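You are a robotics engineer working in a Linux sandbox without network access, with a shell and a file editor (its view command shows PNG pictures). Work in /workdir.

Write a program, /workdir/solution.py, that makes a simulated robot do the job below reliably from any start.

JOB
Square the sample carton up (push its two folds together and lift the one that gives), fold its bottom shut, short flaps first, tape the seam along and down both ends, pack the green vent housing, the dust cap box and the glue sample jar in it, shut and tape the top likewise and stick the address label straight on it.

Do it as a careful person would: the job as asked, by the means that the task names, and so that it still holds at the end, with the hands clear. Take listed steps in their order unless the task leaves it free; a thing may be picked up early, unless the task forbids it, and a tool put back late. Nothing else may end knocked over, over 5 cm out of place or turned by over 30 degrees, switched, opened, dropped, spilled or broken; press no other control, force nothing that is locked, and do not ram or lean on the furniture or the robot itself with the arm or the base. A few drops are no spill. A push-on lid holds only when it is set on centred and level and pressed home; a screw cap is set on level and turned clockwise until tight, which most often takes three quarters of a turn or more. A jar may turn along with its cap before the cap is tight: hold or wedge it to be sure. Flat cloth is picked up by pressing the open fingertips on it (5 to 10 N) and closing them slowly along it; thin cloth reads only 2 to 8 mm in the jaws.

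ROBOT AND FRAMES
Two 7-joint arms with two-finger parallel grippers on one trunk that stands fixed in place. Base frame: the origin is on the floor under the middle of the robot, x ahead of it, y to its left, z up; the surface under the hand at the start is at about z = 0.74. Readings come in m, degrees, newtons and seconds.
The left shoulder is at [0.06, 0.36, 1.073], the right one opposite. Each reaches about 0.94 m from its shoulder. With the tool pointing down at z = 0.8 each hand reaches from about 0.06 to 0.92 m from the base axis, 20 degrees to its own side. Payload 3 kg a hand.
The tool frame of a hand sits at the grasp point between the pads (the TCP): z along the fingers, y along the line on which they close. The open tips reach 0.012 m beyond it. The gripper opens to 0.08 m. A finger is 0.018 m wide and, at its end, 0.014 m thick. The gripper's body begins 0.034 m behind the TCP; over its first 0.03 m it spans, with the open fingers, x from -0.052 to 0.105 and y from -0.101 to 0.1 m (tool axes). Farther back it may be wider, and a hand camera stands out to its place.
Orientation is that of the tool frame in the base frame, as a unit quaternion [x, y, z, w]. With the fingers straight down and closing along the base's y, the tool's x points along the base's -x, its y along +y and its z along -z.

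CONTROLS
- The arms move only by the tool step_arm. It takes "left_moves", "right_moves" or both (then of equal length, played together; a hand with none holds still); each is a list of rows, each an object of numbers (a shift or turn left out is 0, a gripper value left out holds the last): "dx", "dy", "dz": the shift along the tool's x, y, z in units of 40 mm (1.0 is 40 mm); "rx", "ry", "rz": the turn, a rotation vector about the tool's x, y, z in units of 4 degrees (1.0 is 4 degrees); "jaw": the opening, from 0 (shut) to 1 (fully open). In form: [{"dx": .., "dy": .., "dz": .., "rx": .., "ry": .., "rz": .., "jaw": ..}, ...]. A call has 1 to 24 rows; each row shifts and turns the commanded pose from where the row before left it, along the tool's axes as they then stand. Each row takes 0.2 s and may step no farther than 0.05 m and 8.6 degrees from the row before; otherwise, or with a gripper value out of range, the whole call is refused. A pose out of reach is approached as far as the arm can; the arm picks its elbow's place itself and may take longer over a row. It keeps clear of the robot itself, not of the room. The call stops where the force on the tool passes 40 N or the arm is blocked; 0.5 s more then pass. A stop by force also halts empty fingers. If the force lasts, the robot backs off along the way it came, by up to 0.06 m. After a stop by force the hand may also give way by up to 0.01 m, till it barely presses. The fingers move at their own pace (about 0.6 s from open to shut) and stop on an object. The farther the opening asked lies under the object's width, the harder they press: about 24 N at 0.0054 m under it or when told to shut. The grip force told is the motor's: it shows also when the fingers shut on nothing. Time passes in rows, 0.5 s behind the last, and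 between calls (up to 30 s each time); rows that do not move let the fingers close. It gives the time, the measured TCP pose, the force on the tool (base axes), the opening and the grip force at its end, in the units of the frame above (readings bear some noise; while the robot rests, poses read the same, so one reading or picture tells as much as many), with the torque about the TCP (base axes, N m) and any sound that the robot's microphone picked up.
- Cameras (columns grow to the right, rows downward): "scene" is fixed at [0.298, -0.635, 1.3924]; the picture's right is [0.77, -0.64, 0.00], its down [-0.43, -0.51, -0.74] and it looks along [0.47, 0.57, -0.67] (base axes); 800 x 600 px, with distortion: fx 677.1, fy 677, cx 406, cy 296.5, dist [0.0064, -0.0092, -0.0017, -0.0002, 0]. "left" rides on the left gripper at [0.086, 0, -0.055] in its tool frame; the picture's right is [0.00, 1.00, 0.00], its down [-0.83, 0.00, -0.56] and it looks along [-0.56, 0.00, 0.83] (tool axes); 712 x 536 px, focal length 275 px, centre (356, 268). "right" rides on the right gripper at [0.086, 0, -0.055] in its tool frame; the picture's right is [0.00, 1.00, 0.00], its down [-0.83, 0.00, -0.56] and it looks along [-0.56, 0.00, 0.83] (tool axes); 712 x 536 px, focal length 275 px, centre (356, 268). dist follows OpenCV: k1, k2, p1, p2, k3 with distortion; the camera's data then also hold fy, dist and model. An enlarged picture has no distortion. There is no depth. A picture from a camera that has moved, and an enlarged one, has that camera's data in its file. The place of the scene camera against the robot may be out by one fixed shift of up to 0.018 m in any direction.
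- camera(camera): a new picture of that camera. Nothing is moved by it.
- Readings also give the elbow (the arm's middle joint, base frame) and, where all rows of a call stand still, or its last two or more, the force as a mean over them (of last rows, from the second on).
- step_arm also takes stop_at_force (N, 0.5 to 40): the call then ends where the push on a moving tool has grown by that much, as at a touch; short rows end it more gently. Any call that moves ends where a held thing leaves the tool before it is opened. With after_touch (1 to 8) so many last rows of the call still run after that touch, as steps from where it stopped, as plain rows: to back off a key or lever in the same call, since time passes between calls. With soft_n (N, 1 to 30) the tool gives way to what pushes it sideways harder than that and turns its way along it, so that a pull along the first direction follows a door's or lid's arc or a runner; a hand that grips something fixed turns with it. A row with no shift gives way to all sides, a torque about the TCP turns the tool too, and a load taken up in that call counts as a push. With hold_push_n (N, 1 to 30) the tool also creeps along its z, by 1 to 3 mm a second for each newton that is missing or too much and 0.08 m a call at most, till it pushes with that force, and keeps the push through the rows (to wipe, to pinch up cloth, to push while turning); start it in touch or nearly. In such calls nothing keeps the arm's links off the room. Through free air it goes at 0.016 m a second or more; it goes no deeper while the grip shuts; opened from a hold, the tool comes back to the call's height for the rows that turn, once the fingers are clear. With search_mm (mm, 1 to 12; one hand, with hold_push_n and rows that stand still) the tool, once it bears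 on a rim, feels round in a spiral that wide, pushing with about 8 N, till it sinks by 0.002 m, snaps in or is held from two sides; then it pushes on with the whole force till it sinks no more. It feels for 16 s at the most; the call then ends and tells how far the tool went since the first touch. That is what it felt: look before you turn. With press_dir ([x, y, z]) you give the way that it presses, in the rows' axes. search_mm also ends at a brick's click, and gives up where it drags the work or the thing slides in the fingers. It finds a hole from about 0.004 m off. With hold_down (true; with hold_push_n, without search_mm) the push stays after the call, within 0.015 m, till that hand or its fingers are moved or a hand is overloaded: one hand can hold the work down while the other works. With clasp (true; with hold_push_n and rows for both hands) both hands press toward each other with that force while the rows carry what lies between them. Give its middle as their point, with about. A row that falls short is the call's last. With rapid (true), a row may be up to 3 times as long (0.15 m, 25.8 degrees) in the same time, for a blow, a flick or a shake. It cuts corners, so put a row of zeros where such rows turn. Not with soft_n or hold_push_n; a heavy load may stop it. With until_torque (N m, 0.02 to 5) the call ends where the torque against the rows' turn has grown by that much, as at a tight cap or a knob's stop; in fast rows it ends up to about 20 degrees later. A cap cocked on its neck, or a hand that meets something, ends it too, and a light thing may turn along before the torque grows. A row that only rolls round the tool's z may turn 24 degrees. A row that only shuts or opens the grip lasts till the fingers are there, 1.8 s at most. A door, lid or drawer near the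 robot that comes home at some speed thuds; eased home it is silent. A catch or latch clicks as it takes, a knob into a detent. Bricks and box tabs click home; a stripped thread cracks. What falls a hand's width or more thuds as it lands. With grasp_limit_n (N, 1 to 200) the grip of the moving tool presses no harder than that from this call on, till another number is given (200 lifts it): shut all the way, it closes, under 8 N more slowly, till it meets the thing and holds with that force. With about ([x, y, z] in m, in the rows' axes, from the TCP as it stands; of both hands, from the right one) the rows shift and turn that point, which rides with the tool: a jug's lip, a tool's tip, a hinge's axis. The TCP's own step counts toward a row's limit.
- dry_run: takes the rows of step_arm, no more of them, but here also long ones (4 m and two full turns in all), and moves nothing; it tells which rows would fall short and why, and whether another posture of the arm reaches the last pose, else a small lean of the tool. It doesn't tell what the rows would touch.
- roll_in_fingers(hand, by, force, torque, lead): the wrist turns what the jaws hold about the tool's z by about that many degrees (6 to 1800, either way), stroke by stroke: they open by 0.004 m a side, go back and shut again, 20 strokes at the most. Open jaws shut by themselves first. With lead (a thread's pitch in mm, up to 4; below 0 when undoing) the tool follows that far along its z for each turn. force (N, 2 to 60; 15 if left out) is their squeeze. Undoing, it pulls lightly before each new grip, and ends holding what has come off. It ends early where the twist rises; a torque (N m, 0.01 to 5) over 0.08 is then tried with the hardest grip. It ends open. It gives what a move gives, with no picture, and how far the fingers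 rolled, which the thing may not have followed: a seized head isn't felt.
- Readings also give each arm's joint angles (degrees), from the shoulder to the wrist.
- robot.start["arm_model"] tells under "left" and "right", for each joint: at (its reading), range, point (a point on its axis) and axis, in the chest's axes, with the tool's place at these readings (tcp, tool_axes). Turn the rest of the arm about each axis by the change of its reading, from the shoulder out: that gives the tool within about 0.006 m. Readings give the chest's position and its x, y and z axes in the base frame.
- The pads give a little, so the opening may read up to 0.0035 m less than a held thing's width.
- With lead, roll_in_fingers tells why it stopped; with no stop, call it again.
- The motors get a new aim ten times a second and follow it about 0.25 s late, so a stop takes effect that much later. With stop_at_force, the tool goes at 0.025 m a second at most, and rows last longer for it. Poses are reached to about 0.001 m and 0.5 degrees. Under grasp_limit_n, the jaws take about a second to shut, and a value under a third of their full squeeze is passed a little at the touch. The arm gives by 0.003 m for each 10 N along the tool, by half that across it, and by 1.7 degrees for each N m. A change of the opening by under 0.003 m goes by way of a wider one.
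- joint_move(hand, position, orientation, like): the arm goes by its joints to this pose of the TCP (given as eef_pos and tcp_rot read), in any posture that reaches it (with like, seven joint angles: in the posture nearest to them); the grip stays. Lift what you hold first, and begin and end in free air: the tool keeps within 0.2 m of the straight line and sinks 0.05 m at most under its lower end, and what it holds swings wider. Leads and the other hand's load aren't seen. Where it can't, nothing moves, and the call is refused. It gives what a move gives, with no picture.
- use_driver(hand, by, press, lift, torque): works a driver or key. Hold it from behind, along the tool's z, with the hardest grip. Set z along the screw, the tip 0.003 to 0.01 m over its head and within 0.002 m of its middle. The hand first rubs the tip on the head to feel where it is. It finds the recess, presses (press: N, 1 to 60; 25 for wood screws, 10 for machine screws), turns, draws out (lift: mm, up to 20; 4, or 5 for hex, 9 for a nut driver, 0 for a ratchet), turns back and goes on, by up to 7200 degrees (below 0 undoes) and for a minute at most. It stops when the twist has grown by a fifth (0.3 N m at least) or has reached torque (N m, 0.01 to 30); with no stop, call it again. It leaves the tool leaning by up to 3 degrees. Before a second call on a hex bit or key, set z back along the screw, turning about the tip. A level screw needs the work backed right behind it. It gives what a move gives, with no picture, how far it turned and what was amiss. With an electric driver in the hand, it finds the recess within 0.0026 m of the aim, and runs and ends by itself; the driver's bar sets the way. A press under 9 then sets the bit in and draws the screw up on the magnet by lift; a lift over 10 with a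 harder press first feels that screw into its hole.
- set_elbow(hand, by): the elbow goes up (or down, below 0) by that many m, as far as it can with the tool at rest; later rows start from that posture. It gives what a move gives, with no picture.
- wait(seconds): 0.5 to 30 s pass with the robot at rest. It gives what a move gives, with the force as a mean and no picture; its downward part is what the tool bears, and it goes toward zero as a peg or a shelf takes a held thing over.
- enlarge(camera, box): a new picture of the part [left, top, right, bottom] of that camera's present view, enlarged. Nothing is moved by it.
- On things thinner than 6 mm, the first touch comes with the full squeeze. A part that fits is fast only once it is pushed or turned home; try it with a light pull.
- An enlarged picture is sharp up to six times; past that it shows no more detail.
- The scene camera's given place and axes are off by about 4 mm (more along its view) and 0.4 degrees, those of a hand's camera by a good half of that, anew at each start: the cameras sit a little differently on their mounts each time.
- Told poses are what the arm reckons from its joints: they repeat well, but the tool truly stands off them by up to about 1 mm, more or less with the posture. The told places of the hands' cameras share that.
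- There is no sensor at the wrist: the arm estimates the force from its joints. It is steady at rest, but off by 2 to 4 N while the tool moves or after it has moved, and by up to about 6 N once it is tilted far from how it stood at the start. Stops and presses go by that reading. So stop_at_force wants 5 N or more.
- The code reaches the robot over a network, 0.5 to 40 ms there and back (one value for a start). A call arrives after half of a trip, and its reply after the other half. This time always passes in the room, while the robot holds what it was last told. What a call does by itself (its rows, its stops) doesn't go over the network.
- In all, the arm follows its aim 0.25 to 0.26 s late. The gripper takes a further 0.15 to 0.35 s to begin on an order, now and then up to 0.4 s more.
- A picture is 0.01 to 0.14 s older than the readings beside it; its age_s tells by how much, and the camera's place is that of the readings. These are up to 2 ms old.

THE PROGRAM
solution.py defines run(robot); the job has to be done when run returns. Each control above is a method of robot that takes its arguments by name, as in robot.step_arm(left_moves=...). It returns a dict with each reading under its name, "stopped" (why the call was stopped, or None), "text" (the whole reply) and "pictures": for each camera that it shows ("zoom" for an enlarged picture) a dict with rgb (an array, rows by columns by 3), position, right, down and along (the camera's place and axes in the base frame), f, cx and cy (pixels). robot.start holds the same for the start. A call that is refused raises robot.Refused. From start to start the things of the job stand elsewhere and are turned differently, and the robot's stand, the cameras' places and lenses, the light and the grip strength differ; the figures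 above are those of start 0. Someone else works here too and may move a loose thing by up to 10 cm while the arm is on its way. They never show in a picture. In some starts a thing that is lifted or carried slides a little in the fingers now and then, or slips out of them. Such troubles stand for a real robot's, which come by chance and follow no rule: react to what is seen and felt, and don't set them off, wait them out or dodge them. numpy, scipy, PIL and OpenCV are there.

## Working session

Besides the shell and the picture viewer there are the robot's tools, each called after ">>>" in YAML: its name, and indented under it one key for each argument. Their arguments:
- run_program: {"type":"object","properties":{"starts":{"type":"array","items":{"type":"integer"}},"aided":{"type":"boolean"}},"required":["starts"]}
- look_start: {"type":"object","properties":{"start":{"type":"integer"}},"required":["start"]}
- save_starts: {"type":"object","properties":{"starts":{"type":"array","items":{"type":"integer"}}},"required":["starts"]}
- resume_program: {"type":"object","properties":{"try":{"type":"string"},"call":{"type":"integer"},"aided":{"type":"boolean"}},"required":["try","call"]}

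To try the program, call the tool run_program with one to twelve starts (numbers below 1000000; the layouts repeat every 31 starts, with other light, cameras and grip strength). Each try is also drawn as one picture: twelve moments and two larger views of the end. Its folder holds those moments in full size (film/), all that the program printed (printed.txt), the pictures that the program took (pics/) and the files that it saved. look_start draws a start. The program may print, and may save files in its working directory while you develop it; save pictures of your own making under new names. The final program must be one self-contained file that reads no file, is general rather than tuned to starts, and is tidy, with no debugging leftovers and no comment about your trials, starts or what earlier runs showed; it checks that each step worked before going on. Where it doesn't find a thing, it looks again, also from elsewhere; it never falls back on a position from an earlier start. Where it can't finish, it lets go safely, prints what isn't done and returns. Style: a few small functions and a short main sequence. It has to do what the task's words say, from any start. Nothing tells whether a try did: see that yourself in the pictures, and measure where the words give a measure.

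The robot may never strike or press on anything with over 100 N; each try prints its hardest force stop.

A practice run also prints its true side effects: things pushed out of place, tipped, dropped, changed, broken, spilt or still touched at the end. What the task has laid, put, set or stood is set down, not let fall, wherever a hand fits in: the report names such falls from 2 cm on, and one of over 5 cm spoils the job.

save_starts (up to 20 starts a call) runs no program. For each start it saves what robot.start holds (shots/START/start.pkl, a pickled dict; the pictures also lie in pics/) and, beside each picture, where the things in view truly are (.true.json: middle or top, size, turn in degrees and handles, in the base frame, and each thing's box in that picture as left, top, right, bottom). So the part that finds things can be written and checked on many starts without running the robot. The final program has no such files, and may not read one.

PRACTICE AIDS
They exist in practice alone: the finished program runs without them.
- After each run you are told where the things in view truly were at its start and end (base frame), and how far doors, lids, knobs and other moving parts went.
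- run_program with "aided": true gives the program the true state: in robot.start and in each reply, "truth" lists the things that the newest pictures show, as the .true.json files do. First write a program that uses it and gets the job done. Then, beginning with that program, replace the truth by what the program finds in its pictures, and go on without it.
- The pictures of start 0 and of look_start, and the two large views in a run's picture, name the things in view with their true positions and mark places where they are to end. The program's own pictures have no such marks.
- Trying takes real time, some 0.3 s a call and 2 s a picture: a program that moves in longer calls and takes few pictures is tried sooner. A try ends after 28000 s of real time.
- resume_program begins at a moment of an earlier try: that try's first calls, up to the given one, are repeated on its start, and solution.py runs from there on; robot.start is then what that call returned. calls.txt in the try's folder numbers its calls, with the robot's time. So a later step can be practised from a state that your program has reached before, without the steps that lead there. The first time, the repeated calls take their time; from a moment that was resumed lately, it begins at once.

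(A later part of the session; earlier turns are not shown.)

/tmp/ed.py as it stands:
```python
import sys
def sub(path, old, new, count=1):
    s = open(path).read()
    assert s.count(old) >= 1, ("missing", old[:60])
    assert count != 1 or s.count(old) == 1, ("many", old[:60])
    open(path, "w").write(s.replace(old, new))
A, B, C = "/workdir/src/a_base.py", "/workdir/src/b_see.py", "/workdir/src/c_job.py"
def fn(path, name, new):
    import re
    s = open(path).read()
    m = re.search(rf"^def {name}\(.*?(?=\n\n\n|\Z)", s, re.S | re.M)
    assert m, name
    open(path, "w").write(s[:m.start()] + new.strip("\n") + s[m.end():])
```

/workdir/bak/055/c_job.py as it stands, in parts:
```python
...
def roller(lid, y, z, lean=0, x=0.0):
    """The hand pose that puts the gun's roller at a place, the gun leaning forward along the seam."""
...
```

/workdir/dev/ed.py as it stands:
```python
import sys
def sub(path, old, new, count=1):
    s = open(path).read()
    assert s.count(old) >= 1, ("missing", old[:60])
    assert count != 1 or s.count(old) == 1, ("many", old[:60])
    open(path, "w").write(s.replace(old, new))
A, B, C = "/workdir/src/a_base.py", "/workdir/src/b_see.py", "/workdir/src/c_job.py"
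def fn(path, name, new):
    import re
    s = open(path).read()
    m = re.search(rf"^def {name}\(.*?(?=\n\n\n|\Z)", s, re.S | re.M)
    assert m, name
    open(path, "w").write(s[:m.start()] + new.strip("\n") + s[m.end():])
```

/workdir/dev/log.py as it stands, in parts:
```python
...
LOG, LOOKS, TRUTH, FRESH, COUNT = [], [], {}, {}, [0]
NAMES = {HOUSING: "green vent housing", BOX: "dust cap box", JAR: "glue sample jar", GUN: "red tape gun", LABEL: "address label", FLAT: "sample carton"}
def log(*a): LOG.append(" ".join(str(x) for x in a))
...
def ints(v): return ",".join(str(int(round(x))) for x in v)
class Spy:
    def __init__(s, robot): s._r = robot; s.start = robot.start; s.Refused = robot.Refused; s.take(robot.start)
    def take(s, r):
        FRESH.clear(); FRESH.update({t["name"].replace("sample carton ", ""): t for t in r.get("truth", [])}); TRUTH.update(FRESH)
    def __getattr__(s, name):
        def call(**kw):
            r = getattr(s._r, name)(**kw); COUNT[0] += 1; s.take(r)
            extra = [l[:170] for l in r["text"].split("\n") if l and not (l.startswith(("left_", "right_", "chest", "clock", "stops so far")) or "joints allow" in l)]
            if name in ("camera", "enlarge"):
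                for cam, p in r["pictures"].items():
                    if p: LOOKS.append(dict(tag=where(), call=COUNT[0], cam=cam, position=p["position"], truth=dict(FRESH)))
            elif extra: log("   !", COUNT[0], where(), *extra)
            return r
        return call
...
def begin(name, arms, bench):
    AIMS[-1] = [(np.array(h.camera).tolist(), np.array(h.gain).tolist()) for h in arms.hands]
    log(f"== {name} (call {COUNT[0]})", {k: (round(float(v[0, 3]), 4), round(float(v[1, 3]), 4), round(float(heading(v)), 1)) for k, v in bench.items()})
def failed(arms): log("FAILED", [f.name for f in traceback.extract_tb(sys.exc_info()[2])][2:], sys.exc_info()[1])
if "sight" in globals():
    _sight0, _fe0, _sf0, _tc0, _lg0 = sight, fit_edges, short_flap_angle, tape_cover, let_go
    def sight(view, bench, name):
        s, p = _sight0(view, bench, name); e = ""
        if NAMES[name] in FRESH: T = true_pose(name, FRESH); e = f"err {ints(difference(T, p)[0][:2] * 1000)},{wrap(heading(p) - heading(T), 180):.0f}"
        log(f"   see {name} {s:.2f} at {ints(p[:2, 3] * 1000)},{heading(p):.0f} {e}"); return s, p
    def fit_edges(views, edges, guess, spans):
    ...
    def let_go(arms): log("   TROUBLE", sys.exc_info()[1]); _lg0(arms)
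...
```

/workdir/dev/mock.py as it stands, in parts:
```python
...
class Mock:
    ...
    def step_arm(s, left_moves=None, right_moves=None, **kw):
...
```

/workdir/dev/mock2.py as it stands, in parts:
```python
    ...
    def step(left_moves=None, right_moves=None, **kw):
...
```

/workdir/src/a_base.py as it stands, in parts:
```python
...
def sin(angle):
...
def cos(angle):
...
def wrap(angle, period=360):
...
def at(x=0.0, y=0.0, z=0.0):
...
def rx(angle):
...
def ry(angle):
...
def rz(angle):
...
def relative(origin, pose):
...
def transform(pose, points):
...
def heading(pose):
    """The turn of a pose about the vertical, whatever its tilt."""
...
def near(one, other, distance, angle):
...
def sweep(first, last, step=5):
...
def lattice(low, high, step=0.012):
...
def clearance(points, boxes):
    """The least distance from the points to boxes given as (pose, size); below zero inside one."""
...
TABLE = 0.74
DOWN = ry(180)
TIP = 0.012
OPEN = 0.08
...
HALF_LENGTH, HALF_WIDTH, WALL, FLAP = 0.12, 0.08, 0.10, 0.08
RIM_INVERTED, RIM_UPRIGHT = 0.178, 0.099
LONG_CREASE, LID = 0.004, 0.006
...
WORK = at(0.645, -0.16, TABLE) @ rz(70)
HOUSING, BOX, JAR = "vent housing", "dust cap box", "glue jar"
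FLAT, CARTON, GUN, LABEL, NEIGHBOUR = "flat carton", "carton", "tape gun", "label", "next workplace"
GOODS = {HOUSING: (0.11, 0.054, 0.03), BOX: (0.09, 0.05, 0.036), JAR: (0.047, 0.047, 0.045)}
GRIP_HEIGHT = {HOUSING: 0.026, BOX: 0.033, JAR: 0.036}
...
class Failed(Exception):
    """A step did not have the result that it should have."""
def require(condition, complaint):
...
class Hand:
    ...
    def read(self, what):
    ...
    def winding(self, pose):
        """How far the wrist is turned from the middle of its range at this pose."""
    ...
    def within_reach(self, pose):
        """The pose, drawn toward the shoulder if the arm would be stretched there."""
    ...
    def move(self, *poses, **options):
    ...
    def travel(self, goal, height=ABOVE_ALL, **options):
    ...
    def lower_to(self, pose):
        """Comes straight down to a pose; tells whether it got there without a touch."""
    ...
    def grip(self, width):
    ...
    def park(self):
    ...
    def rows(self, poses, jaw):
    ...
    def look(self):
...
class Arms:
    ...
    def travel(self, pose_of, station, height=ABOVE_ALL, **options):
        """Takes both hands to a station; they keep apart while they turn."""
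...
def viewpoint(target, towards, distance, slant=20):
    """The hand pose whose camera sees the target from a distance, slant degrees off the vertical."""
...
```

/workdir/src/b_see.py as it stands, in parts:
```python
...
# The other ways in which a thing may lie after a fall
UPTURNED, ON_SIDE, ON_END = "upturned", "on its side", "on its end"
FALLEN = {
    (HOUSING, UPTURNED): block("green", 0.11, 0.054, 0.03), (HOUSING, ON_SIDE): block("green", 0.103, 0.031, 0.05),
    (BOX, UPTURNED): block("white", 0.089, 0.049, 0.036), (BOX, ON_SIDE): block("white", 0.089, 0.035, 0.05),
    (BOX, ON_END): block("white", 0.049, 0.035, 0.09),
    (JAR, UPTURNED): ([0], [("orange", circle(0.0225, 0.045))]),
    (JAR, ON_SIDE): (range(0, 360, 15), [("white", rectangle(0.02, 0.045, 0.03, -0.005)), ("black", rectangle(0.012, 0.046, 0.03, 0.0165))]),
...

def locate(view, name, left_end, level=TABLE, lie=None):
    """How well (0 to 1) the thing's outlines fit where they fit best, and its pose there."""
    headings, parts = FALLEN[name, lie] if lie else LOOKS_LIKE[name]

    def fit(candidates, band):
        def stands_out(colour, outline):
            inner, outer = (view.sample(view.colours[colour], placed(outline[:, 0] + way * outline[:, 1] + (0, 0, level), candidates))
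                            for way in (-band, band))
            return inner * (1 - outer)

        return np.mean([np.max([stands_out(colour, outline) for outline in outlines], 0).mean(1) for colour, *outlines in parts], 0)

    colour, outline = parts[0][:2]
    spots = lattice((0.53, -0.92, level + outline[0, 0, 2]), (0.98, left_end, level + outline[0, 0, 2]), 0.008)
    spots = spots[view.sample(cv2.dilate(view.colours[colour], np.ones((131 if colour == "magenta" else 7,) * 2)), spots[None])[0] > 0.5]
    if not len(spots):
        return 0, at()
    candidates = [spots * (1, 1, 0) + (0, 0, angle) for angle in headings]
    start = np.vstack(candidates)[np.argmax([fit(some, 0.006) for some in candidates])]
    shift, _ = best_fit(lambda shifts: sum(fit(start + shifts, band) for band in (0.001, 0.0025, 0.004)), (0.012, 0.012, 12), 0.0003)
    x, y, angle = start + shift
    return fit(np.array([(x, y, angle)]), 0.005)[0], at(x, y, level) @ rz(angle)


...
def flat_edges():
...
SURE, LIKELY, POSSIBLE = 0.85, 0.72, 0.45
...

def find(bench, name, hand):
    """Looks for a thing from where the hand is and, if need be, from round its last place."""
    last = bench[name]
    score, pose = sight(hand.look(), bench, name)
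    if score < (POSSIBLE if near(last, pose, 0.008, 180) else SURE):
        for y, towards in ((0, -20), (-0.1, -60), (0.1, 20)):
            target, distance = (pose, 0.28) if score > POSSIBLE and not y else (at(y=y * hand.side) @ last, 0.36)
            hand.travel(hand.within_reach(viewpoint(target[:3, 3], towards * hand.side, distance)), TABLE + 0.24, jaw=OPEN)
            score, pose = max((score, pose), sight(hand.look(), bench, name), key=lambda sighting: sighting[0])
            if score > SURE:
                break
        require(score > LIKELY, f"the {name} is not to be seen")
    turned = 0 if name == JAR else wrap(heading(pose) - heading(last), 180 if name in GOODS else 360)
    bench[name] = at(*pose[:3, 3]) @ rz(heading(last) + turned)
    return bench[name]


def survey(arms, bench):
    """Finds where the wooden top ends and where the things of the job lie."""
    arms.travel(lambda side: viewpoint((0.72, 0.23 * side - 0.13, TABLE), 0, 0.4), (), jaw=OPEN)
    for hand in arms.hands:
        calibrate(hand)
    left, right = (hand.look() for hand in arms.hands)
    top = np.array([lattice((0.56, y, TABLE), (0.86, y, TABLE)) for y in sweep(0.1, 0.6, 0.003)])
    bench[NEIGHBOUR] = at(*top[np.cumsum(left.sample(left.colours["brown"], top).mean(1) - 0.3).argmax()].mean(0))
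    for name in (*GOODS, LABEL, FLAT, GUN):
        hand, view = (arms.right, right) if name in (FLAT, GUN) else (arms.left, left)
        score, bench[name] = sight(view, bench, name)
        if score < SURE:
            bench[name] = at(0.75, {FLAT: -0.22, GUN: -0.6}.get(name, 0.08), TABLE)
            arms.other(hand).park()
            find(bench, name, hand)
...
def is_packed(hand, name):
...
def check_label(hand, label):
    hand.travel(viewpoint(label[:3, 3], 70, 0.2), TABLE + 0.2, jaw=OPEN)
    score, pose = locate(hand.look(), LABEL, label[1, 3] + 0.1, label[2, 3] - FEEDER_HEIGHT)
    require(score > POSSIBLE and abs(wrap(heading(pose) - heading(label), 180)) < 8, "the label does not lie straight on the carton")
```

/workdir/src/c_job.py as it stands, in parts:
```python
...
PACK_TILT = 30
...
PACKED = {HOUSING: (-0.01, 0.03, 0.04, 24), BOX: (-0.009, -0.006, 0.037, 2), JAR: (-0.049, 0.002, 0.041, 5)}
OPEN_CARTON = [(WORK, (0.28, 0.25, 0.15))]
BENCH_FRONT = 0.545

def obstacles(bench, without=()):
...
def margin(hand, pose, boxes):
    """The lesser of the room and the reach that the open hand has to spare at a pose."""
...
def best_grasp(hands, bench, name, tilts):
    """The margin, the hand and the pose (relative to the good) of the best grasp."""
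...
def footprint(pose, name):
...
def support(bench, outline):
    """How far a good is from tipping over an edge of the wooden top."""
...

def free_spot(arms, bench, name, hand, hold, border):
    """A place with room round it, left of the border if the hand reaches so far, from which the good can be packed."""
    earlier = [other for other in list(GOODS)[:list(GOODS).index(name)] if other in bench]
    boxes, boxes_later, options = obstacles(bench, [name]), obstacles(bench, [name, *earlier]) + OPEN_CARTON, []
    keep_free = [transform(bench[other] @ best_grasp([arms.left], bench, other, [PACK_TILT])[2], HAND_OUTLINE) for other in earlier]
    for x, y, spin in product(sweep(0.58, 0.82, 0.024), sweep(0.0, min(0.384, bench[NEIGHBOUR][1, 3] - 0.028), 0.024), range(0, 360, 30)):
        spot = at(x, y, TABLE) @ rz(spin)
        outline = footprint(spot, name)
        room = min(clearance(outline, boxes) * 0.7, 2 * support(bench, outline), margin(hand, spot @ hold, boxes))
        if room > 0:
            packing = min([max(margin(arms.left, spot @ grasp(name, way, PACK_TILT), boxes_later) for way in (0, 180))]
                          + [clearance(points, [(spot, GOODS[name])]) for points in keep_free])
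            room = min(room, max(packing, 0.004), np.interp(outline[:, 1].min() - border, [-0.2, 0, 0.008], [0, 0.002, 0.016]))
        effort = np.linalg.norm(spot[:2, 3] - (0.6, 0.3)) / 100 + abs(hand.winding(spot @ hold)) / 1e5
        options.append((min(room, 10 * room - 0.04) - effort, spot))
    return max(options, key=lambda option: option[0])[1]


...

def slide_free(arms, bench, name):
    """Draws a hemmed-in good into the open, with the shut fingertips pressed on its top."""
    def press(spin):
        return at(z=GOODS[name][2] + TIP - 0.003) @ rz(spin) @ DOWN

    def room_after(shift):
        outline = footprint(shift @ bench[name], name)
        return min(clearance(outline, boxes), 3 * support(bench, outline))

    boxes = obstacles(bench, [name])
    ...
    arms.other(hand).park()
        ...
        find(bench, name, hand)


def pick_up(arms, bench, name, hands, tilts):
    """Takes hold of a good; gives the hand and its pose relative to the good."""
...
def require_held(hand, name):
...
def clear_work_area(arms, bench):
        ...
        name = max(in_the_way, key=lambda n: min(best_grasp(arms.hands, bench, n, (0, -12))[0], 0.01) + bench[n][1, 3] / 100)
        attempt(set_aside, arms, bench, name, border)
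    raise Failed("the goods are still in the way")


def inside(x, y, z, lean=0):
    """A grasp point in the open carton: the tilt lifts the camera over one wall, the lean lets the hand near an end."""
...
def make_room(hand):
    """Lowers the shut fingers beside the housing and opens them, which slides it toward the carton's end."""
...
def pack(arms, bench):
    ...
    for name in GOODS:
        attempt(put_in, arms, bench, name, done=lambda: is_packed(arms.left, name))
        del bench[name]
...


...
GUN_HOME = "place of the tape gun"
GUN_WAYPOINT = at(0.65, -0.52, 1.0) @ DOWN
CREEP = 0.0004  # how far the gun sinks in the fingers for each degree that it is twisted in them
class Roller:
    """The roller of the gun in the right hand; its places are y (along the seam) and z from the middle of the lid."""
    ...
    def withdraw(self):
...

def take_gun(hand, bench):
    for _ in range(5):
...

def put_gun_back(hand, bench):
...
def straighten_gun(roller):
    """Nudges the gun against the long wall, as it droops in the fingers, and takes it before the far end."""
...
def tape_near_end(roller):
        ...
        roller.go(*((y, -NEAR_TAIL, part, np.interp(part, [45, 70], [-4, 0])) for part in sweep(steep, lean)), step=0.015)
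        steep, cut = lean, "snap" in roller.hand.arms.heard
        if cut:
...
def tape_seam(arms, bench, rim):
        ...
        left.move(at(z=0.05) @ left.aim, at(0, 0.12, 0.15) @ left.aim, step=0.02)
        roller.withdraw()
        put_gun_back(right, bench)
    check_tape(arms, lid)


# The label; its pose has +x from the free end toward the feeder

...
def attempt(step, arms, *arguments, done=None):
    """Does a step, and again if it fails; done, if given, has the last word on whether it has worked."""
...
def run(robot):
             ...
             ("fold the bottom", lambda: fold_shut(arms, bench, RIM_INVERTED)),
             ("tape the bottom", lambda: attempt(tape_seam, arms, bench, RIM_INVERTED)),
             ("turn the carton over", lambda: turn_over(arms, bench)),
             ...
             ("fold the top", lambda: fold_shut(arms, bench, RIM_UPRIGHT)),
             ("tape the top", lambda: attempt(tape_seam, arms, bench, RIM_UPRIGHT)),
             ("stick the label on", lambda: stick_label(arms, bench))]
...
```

```bash
cd /workdir && python3 - <<'E'
exec(open('/workdir/dev/ed.py').read())
sub(B,"def locate(view, name, left_end, level=TABLE, lie=None):\n    \"\"\"How well (0 to 1) the thing's outlines fit where they fit best, and its pose there.","def locate(view, name, lie, span, level=TABLE):\n    \"\"\"How well (0 to 1) the thing's outlines fit where they fit best within a span of y, and its pose there.")
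sub(B,"lattice((0.53, -0.92, level + outline[0, 0, 2]), (0.98, left_end,","lattice((0.53, span[0], level + outline[0, 0, 2]), (0.98, span[1],")
fn(B,"sight",'''def surest(sightings):
    return max(sightings, key=lambda sighting: sighting[0])


def lies(name):
    return [None, *(lie for other, lie in FALLEN if other == name)]


def sight(view, bench, name, lie=None):
    if name == FLAT:
        return fit_edges([view], flat_edges(), at(0.69, bench[FLAT][1, 3] if FLAT in bench else -0.22), (0.15, 0.2, 56))
    return locate(view, name, lie, (-0.92, -0.18) if name == GUN else (-0.18, bench[NEIGHBOUR][1, 3] + 0.07))


def look_at(hand, target, towards, distance, slant=20):
    hand.travel(hand.within_reach(viewpoint(target[:3, 3], towards * hand.side, distance, slant)), TABLE + 0.24, jaw=OPEN)
    return hand.look()
''')
fn(B,"find",'''def find(bench, name, hand):
    """Looks for a thing from where the hand is and, if need be, from round its last place."""
    last, lie = bench[name], bench.get((name, LIE))
    score, pose = sight(hand.look(), bench, name, lie)
    if score < (POSSIBLE if near(last, pose, 0.008, 180) else SURE):
        for y, towards in ((0, -20), (-0.1, -60), (0.1, 20)):
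            target, distance = (pose, 0.28) if score > POSSIBLE and not y else (at(y=y * hand.side) @ last, 0.36)
            score, pose = surest([(score, pose), sight(look_at(hand, target, towards, distance), bench, name, lie)])
            if score > SURE:
                break
        require(score > LIKELY, f"the {name} is not to be seen")
    turned = 0 if name == JAR else wrap(heading(pose) - heading(last), 180 if name in GOODS else 360)
    bench[name] = at(*pose[:3, 3]) @ rz(heading(last) + turned)
    return bench[name]


def find_fallen(bench, name, hand):
    """Looks for a thing whichever way it lies, at last from straight above; gives its lie."""
    def sighting(target, towards, slant):
        view = look_at(hand, target, towards, 0.35, slant)
        return surest((*sight(view, bench, name, lie), lie) for lie in lies(name))

    middle = 0.33 * hand.side - 0.17
    score, pose, lie = surest(sighting(at(0.74, middle + y, TABLE), -30, 15) for y in (-0.08, 0.08))
    for towards in (-110, -70):
        require(score > 0.2, f"the {name} is not on the table")
        score, pose, lie = sighting(pose, towards, 0)
    require(score > POSSIBLE, f"the {name} is not to be seen")
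    bench[name], bench[name, LIE] = pose, lie
    return lie
''')
fn(B,"is_packed",'''def find_inside(bench, name, hand):
    """Tells whether a good is seen in the open carton."""
    for towards in (50, 90, 10):
        view = look_at(hand, WORK @ at(z=0.03), towards, 0.3, 5)
        score, pose = surest(locate(view, name, lie, WORK[1, 3] + (-0.11, 0.11), TABLE + LID) for lie in lies(name))
        if score > POSSIBLE and is_inside(pose):
            bench[name] = pose
            return True
    return False


def is_inside(pose):
    return all(abs(relative(WORK, pose)[:2, 3]) < (HALF_WIDTH, HALF_LENGTH))
''')
sub(B,"locate(hand.look(), LABEL, label[1, 3] + 0.1, ","locate(hand.look(), LABEL, None, label[1, 3] + (-0.1, 0.1), ")
sub(B,'UPTURNED, ON_SIDE, ON_END = "upturned",','LIE, UPTURNED, ON_SIDE, ON_END = "lie", "upturned",')

fn(C,"slide_free",'''def poke(hands, point, boxes):
    """The hand and the pose with which the shut fingertips best get to a point."""
    poses = [at(*point) @ rz(spin) @ ry(tilt) @ DOWN @ at(z=-TIP) for tilt, spin in product((0, 25, -25), range(0, 360, 30))]
    pose, hand = max(product(poses, hands), key=lambda option: margin(option[1], option[0], boxes))
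    hand.arms.other(hand).park()
    return hand, pose


def slide(hand, top, shift):
    """Presses the shut fingertips on a thing's top and draws it along the table."""
    hand.travel(hand.within_reach(at(z=0.05) @ top), TABLE + 0.2, jaw=0, hold=3)
    hand.move(at(z=-0.006) @ top, step=0.003, stop_at_force=6)
    pressed = at(z=-0.003) @ hand.pose()
    hand.move(pressed, shift @ pressed, at(z=0.01) @ shift @ pressed, step=0.005)
    hand.move(hand.within_reach(at(z=0.07) @ hand.aim), jaw=OPEN, hold=2)


def slide_free(arms, bench, name):
    """Draws a hemmed-in good into the open."""
    shift = max((at(0.05 * cos(way), 0.05 * sin(way)) for way in range(60, 301, 15)), key=lambda s: room_at(bench, name, s @ bench[name]))
    slide(*poke(arms.hands, transform(bench[name], (0, 0, GOODS[name][2])), obstacles(bench, [name])), shift)
    bench[name] = shift @ bench[name]
    arms.right.park()
    find(bench, name, arms.left)


def topple(hands, pose, thickness, height, boxes):
    """Tips a thing that stands on its edge over toward its -y; the fingertips follow its upper edge."""
    path = [transform(pose @ at(y=0.013 - thickness / 2) @ rx(angle), (0, thickness, height - 0.012)) for angle in sweep(0, 50)]
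    before = path[0] + 0.016 * pose[:3, 1]
    hand, start = poke(hands, before, boxes)
    hand.travel(hand.within_reach(at(z=0.04) @ start), jaw=0, hold=3)
    hand.move(start, *(at(*point - before) @ start for point in path), step=0.006)
    hand.move(hand.within_reach(at(z=0.07) @ start))


def lay_flat(arms, bench, name):
    """Finds a good that has been lost, and tips it over if it stands on its edge."""
    arms.right.park()
    if CARTON in bench and find_inside(bench, name, arms.left):
        return
    for _ in range(4):
        lie = find_fallen(bench, name, arms.left)
        if (name, lie) not in STANDING:
            return
        pose = max((bench[name] @ rz(spin) for spin in (0, 180)), key=lambda p: room_at(bench, name, p @ at(y=-0.05)))
        topple(arms.hands, pose, *STANDING[name, lie], obstacles(bench, [name]))
        arms.right.park()
    raise Failed(f"the {name} does not tip over")
''')
sub(C,'''def free_spot(''','''def room_at(bench, name, pose):
    outline = footprint(pose, name)
    return min(clearance(outline, obstacles(bench, [name])), 3 * support(bench, outline))


def free_spot(''')
sub(C,"BENCH_FRONT = 0.545","STANDING = {(HOUSING, ON_SIDE): (0.03, 0.05), (BOX, ON_SIDE): (0.036, 0.05), (BOX, ON_END): (0.036, 0.09), (GUN, ON_SIDE): (0.048, 0.108)}\nBENCH_FRONT = 0.545")
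sub(C,"attempt(set_aside, arms, bench, name, border)","attempt(set_aside, arms, bench, name, border, mend=lambda: lay_flat(arms, bench, name))")
fn(C,"put_in",'''def set_down_inside(hand, bench, name):
    x, y, z, lean = PACKED[name]
    hand.move(inside(x, y, z + 0.04, lean), step=0.02)
    require_held(hand, name)
    hand.move(inside(x, y, z, lean), step=0.004, stop_at_force=8)
    hand.grip(0.066)
    hand.move(inside(x, y, 0.085, lean), step=0.015)
    bench[name] = WORK @ at(x, y)


def carry_in(arms, bench, name):
    for other in [name, *GOODS, name]:
        if other in bench and best_grasp([arms.left], bench, name, [PACK_TILT])[0] < 0.004:
            attempt(set_aside, arms, bench, other, 0.08, mend=lambda: lay_flat(arms, bench, other))
    hand, _ = pick_up(arms, bench, name, [arms.left], [PACK_TILT])
    hand.travel(inside(0.2, 0, 0.21), TABLE + 0.21, step=0.03)
    hand.move(inside(-0.009, 0, 0.21, 2), inside(-0.009, 0, 0.12, 2), step=0.03)
    set_down_inside(hand, bench, name)


def move_inside(hand, bench, name):
    """Grasps a good where it lies in the carton, the box by its end, and sets it down in its place."""
    x, y = relative(WORK, bench[name])[:2, 3]
    half = GOODS[name][0] / 2 - 0.012
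    x = np.clip(np.clip(x - half * (name == BOX), -0.05, -0.009), x - half, x + half)
    y, lean = np.clip(y, -0.012, 0.03), np.interp(y, [-0.006, 0.012, 0.03], [3, 8, 24])
    hand.travel(inside(x, y, 0.085 + 0.03 * (name == JAR), lean), TABLE, jaw=0.074, hold=2)
    hand.lower_to(inside(x, y, GRIP_HEIGHT[name] + 0.006, lean))
    require(hand.grip(0) > 0.025, f"could not grasp the {name} in the carton")
    hand.move(at(z=0.01) @ hand.aim, step=0.005)
    set_down_inside(hand, bench, name)


def put_in(arms, bench, name):
    hand, fell_in = arms.left, is_inside(bench[name])
    if not fell_in:
        carry_in(arms, bench, name)
    if fell_in or name == BOX:
        move_inside(hand, bench, name)
    if name == HOUSING:
        make_room(hand)
    hand.move(inside(-0.02, 0, 0.11, 2), inside(-0.02, 0, 0.24), step=0.025)
    require(find_inside(bench, name, hand), f"the {name} is not in the carton")
''')
sub(C,"done=lambda: is_packed(arms.left, name))","mend=lambda: lay_flat(arms, bench, name))")
fn(C,"attempt",'''def attempt(step, arms, *arguments, mend=None):
    """Does a step, and again if it fails; mend, if given, first puts right what the failure has left."""
    for again in range(4):
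        try:
            if again and mend:
                mend()
            return step(arms, *arguments)
        except Failed as trouble:
            print(f"Trouble: {trouble}.")
            let_go(arms)
    raise Failed(f"{step.__name__.replace('_', ' ')} does not work")
''')
sub(C,'''def take_gun(''','''def turn_gun(hand, gun, upturned):
    """Lifts the gun by its handle's end, so lightly held that it dangles, and lays it down with the roll on top."""
    def laying(spin, slope):
        handle_end = transform(GUN_SPOT @ at(0.16, -0.0265) @ ry(slope), (-0.285, 0, 0.031))
        return at(*handle_end) @ rz(heading(GUN_SPOT)) @ ry(-0.6 * slope) @ rz(spin) @ DOWN

    def lifting(spin):
        return gun @ at(-0.168, 0.0265 if upturned else -0.0265, 0.029) @ rz(spin + 180 * upturned) @ DOWN

    spin = min((0, 180), key=lambda s: max(abs(hand.winding(lifting(s))), abs(hand.winding(laying(s, 0)))))
    hand.travel(at(z=0.05) @ lifting(spin), TABLE + 0.24, jaw=0.06)
    require(hand.lower_to(lifting(spin)), "the gun's handle is not where it was seen")
    hand.move(hand.aim, jaw=0, hold=12, grasp_limit_n=7)
    try:
        hand.move(at(*0.168 * gun[:2, 0], 0.31) @ hand.aim, step=0.012, hold=3)
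    finally:
        hand.move(hand.aim, jaw=0, hold=3, grasp_limit_n=200)
    hand.travel(at(z=0.04) @ laying(spin, 60), TABLE + 0.31, step=0.02)
    require_held(hand, GUN)
    hand.move(*(laying(spin, slope) for slope in sweep(60, 0, 3)), step=0.015, hold=2)
    hand.grip(0.06)


def fetch_gun(arms, bench):
    """Finds the gun again and, if it has fallen, lays it so that it can be grasped."""
    hand = arms.right
    arms.left.park()
    for _ in range(8):
        lie, gun = find_fallen(bench, GUN, hand), bench[GUN]
        if lie == ON_SIDE:
            topple([hand], gun, *STANDING[GUN, lie], OPEN_CARTON)
        elif not lie and (near(gun, bench.get(GUN_HOME, gun), 0.05, 20) or near(gun, GUN_SPOT, 0.1, 30)):
            return
        elif near(gun, GUN_SPOT, 0.04, 180):
            turn_gun(hand, gun, lie == UPTURNED)
        else:
            slide(*poke([hand], transform(gun, (0, 0, 0.058)), OPEN_CARTON), at(*(GUN_SPOT - gun)[:2, 3]))
    raise Failed("could not lay the tape gun ready")


def take_gun(''')
sub(C,"GUN_WAYPOINT =","GUN_SPOT = at(0.66, -0.56, TABLE) @ rz(-10)\nGUN_WAYPOINT =")
sub(C,'''        roller.withdraw()
        put_gun_back(right, bench)
    check_tape''','''        require_held(right, GUN)
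        roller.withdraw()
        put_gun_back(right, bench)
    check_tape''')
sub(C,'''# The label; its''','''def tape(arms, bench, rim):
    attempt(tape_seam, arms, bench, rim, mend=lambda: fetch_gun(arms, bench))


# The label; its''')
sub(C,"attempt(tape_seam, arms, bench, RIM_INVERTED)","tape(arms, bench, RIM_INVERTED)")
sub(C,"attempt(tape_seam, arms, bench, RIM_UPRIGHT)","tape(arms, bench, RIM_UPRIGHT)")
sub(C,'steep, cut = lean, "snap" in roller.hand.arms.heard','steep, cut = lean, roller.hand.arms.heard.endswith("snap") and lean < 50')
L='/workdir/dev/log.py'
sub(L,"for k, v in bench.items()})\ndef failed","for k, v in bench.items() if isinstance(k, str)})\ndef failed")
sub(L,'''    def sight(view, bench, name):
        s, p = _sight0(view, bench, name); e = ""''','''    def sight(view, bench, name, lie=None):
        s, p = _sight0(view, bench, name, lie); e = ""''')
sub(L,'''log(f"   see {name} {s:.2f}''','''log(f"   see {name}{' ' + lie if lie else ''} {s:.2f}''')
E
grep -h "heard" runs/076*/log.txt | grep snap | cut -c1-90 | awk '{$1="";$2="";print}' | sort | uniq -c; for s in 125 129 131 132 143 148 150; do grep -A1 "snap" runs/076_start$s/log.txt | grep -o "aim [^ ]*" | tr '\n' ' '; done; D=runs/076_start125 ./lg 298 304
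```

```text
     13   tape_near_end<tape_seam heard: snap
      1   tape_near_end<tape_seam heard: snap, rip, snap, rip
      1   withdraw<tape_seam heard: snap
aim 130.0,-42.0,40,-4 aim 130.4,-42.0,60,-2 aim 130.5,-42.0,40,-4 aim 131.5,-42.0,40,-4 aim 130.7,-42.0,40,-4 aim 131.4,-42.0,40,-4 aim 129.8,-42.0,40,-4 aim 131.0,-42.0,40,-4 aim 130.0,-42.0,40,-4 aim 129.8,-42.0,40,-4 aim 131.0,-42.0,40,-4 aim 131.1,-42.0,40,-4 aim 130.7,-42.0,40,-4 aim 129.8,-42.0,40,-4 #298 670s tape_near_end R[351,-55,894] e-4,1,0 F-6,1,-4 o22.3 aim 130.4,-8.0,82 felt [134.4  -9.2] rot 0.33 len 184.5 g 22
   ! 299 stick heard: rip
#299 672s stick R[352,-56,875] e-3,1,0 F-3,-1,-4 o22.6 aim 129.4,-27.0,82 felt [132.7 -28.5] rot 0.35 len 184.5 g 22
   ! 300 stick heard: rip
#300 674s stick R[352,-56,860] e-3,1,0 F-4,0,-2 o22.6 aim 129.4,-42.0,82 felt [132.5 -42.8] rot 0.29 len 184.5 g 22
   ! 301 tape_near_end heard: snap, rip, snap, rip
#301 676s tape_near_end R[386,-68,923] e-1,0,0 F0,-2,-6 o22.8 aim 130.4,-42.0,60,-2 felt [128.5 -38.9] rot 0.26 len 184.5 g 22
#302 678s tape_near_end R[354,-56,923] e0,0,0 F7,-4,-4 o22.8 aim 165.0,-42.0,60 felt [164.6 -41.4] rot -0.22 len 184.5 g 22
#303 681s tape_seam L[630,36,996] e0,1,-1 F2,1,-3 | c[617,-238,792 160 90] w90 b?,90,?,90 t90,90,90,90
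   ! 304 withdraw heard: snap
#304 685s withdraw R[612,-344,1070] e-1,-1,1 F4,-2,-5 o21.9 | c[617,-238,792 160 90] w90 b?,90,?,90 t90,90,90,90
```

```bash
cd /workdir && python3 - <<'E'
exec(open('/workdir/dev/ed.py').read())
L='/workdir/dev/log.py'
sub(L,'''            r = getattr(s._r, name)(**kw); COUNT[0] += 1; s.take(r)
''','''            r = fault(s._r, kw) if name == "step_arm" and DROPS else None
            r = r or getattr(s._r, name)(**kw); COUNT[0] += 1; s.take(r); LASTR[0] = r
''')
sub(L,"class Spy:",'''DROPS, LASTR = {}, [None]   # function name -> list of row counts (while holding) after which the jaws are opened; None skips a carry
def fault(robot, kw):
    f, names = sys._getframe(1), []
    while f: names.append(f.f_code.co_name); f = f.f_back
    key = next((k for k in DROPS if k in names and DROPS[k]), None); hs = [h for h in ("left", "right") if h + "_moves" in kw]
    if not key or len(hs) > 1 or not LASTR[0] or key == "carry_in" and ("set_aside" in names or "pick_up" in names): return
    h = hs[0]; rows = kw[h + "_moves"]
    if not (LASTR[0][h + "_gripper_force"] > 8 and LASTR[0][h + "_opening"] > .012): return
    k = DROPS[key][0]
    if k >= len(rows): DROPS[key][0] -= len(rows); return
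    DROPS[key].pop(0); rows = rows[:k] + [{**r, "jaw": LASTR[0][h + "_opening"] / .08 + .12} for r in (rows[k:] + [{}] * 3)[:3]]
    robot.step_arm(**{h + "_moves": rows[:24]}); COUNT[0] += 1
    return {**robot.step_arm(**{h + "_moves": [{"jaw": 0.0}]}), "stopped": f"injected drop in row {k}"}
class Spy:''')
E
cat > dev/x_fall.py <<'E'
_ch = choose
def choose(steps, arms, bench):
    steps = _ch(steps, arms, bench); rng = np.random.default_rng(int(abs(arms.left.aim[0, 3]) * 1e4))
    def safe(f, *a):
        try: f(*a)
        except Failed as e: log("   X", f.__name__, e); let_go(arms)
    def truth(name): t = TRUTH.get(NAMES[name]); log("   TRUE", name, t["centre"], t["yaw"], t["tilt"], NAMES[name] in FRESH)
    def drop_gun():
        DROPS["straighten_gun"] = [int(rng.integers(8, 22))]
        take_gun(arms.right, bench); straighten_gun(Roller(arms.right, WORK @ at(z=rng.choice([RIM_INVERTED, RIM_UPRIGHT]) + LID)))
    def guns():
        arms.left.park()
        for i in range(3):
            safe(drop_gun); safe(fetch_gun, arms, bench); truth(GUN)
    def drop_good(name, roll):
        hand, hold = pick_up(arms, bench, name, [arms.left], (0, 15, -12))
        spot = max((at(x, y, TABLE) for x, y in product(sweep(.64, .78, .02), sweep(.1, .26, .02))), key=lambda p: room_at(bench, name, p))
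        hand.travel(at(z=.15) @ spot @ DOWN, TABLE + .15); hand.move(at(z=.15) @ spot @ rx(-roll) @ DOWN); hand.grip(OPEN); hand.move(at(z=.2) @ spot @ DOWN)
    def goods():
        global find_inside
        find_inside = lambda *a: False
        for roll in (60, 75):
            for name in (JAR, BOX, HOUSING):
                safe(drop_good, name, roll + rng.uniform(-8, 8)); safe(lay_flat, arms, bench, name); truth(name)
    return steps[:4] + [("tape the bottom", guns), ("pack the goods", goods)]
E
./mk see dev/x_fall.py && python3 dev/plan.py "range(31)" 2>&1 | tail -32 | cut -c1-150
```

```text
Traceback (most recent call last):
  File "/workdir/dev/plan.py", line 4, in <module>
    S = {}; exec("".join(open('/workdir/' + f).read() for f in ("src/a_base.py", "src/c_job.py", "dev/log.py")), S)
            ~~~~^^^^^^^^^^^^^^^^^^^^^^^^^^^^^^^^^^^^^^^^^^^^^^^^^^^^^^^^^^^^^^^^^^^^^^^^^^^^^^^^^^^^^^^^^^^^^^^^^^^
  File "<string>", line 290, in <module>
NameError: name 'ON_SIDE' is not defined
```

```bash
cd /workdir && sed -i 's#("src/a_base.py", "src/c_job.py", "dev/log.py")#("src/a_base.py", "src/b_see.py", "src/c_job.py", "dev/log.py")#' dev/plan.py && cut -c1-220 dev/plan.py | sed -n 5,40p
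```

```text
globals().update({k: S[k] for k in ("at", "rz", "GOODS", "transform", "TABLE")})
def bench_of(n):
    d = K["layout"](n); c, y = K["flat"](d); d["sample carton"] = dict(centre=c, yaw=y)
    d.update(pickle.load(open('/workdir/dev/guns.pkl', 'rb')).get(n, {})); d.setdefault("red tape gun", dict(centre=[.8, c[1] - .46, .769], yaw=0))
    b = {k: S["true_pose"](k, d) for k in S["NAMES"]}; b[S["NEIGHBOUR"]] = at(.71, EDGE[n], TABLE); return b
EDGE = pickle.load(open('/workdir/dev/edges.pkl', 'rb'))
def draw(bench, title):
    im = np.full((200, 300, 3), 255, np.uint8); px = lambda P: np.int32([[(.45 - p[1]) * 450, (.95 - p[0]) * 450] for p in P])
    box = lambda P, s: px(transform(P, [(a * s[0] / 2, b * s[1] / 2, 0) for a, b in ((1, 1), (1, -1), (-1, -1), (-1, 1))]))
    for P, s in S["obstacles"](bench, GOODS): cv2.polylines(im, [box(P, s)], True, (0, 0, 0))
    cv2.polylines(im, [box(bench[S["FLAT"]] @ at(0, -.08), (.26, .4))], True, (0, 120, 200))
    for (k, s), col in zip(GOODS.items(), ((0, 160, 0), (200, 0, 200), (0, 60, 120))):
        if k in bench: cv2.fillPoly(im, [box(bench[k], s)], col)
    cv2.polylines(im, [px([(.54, -1), (.54, 1)]), px([(0, bench[S["NEIGHBOUR"]][1, 3]), (1, bench[S["NEIGHBOUR"]][1, 3])]), px([(0, 0), (1, 0)])], False, (180, 180, 180)); cv2.putText(im, title, (2, 14), 0, .5, (0, 0, 25
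    return im

def random_bench(seed):
    r = np.random.default_rng(seed); b = bench_of(seed % 31); y0 = transform(b[S["FLAT"]], (0, .12, 0))[1]
    for k in GOODS: del b[k]
    for k in GOODS:
        while 1:
            P = at(r.uniform(.58, .8), y0 + r.uniform(.04, .33), TABLE) @ rz(r.uniform(0, 360)); f = S["footprint"](P, k)
            if S["clearance"](f, S["obstacles"](b)[:-1] + [(b[S["FLAT"]] @ at(0, -.08), (.26, .4, .1))]) > .015 and f[:, 0].min() > .545 and f[:, 1].max() < b[S["NEIGHBOUR"]][1, 3] - .01: b[k] = P; break
    return b
def simulate(b):
    class R: start = {h + k: v for h in ("left", "right") for k, v in (("_eef_pos", [.6, 0, 1]), ("_tcp_rot", [0, 1, 0, 0]), ("_opening", .05))}
    H = S["Hand"]; H.move = H.travel = lambda *a, **k: None; H.grip = lambda s, w: w or .05
    for k in ("approach", "flare", "is_packed", "bring_to_work", "let_go", "print"): S[k] = H.lower_to = lambda *a: True
    out = []; arms = S["Arms"](R); pk = S.setdefault("pk0", S["pick_up"])
    def pick(arms, bench, name, hands, slants):
        m, h, a = S["best_grasp"](hands, bench, name, slants); out.append(f"{'P' if len(slants) == 1 else h.name[0]}{name[-3:]}{m*1000:.0f}"); return pk(arms, bench, name, hands, slants)
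    S["pick_up"] = pick; sl = S.setdefault("sl0", S["slide_free"]); S["find"] = lambda bench, name, hand: bench[name]
    def slide(arms, bench, name):
        got = []; H.move = lambda s, *p, **k: got.append(p); sl(arms, bench, name); a, c, _ = got[1]
        out.append(f"S{name[-3:]}{S['clearance'](S['footprint'](bench[name], name), S['obstacles'](bench, [name]))*1000:.0f}")
    S["slide_free"] = slide
```

```bash
cd /workdir && sed -i 's/"is_packed"/"find_inside"/; s/; a, c, _ = got\[1\]//' dev/plan.py && timeout 550 python3 dev/plan.py "list(range(31))" 2>&1 | tail -32 | cut -c1-110
```

```text
0 ling20 ljar20 | Ping20 Pbox20 Pjar20
1 ling20 ljar20 | Ping20 Pbox20 Pjar20
2 ling15 ljar20 | Ping20 Pbox20 Pjar20
3 ling20 | Ping20 Pbox20 Pjar20
4 ljar20 | Ping20 Pbox10 Pjar20
5 lbox20 ljar20 | Ping20 Pbox19 Pjar20
6 lbox18 | Ping20 Pbox20 Pjar20
7 lbox20 ling19 ljar20 | Ping20 Pbox20 Pjar20
8 ling20 ljar17 | Ping15 lbox18 Pbox20 Pjar20
9 ljar20 | Ping20 Pbox20 Pjar20
10 ljar20 ling20 | Ping17 Pbox19 Pjar20
11 ljar20 ling14 Sbox61 lbox17 | Ping20 Pbox20 Pjar20
12 ling20 lbox20 | Ping16 Pbox20 Pjar18
13 ling20 ljar20 Sbox61 lbox18 | Ping20 Pbox15 Pjar20
14 ling20 | Ping20 Sbox52 lbox10 Pbox20 Pjar20
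15 ling20 lbox20 | Ping20 Pbox20 Pjar20
16 lbox13 ling15 ljar20 | Ping20 Pbox20 Pjar20
17 ling20 rjar8 | Ping20 Pbox20 Pjar20
18 ljar20 ling20 | Ping20 Pbox20 Pjar20
19 ling20 ljar20 Sbox84 lbox12 | Ping20 Pbox20 Pjar20
20 ljar14 Sing91 ling17 | Ping20 Pbox11 Pjar20
21 ling20 ljar20 | Ping20 Sbox76 Sbox119 lbox13 Pbox20 Pjar20
22 ljar19 ling20 | Ping20 Sbox92 lbox17 Pbox20 Pjar20
23 ling20 ljar20 | Ping18 Pbox20 Pjar20
24 ljar20 ling6 | Ping20 Pbox20 Pjar20
25 ling12 | Ping20 Pbox17 Pjar20
26 ling20 rbox20 | Ping20 Pbox20 Pjar16
27 ljar20 | Ping20 Sbox103 lbox20 Pbox20 Pjar20
28 ling20 ljar20 | Ping19 Sbox66 lbox19 Pbox20 Pjar20
29 ling20 | Ping20 Pbox14 Pjar20
30 ling20 ljar20 | Ping20 Pbox20 Pjar20
moves 75 bad 0
```

```bash
cd /workdir && ./mk see dev/x_fall.py
```

```text
(no output)
```

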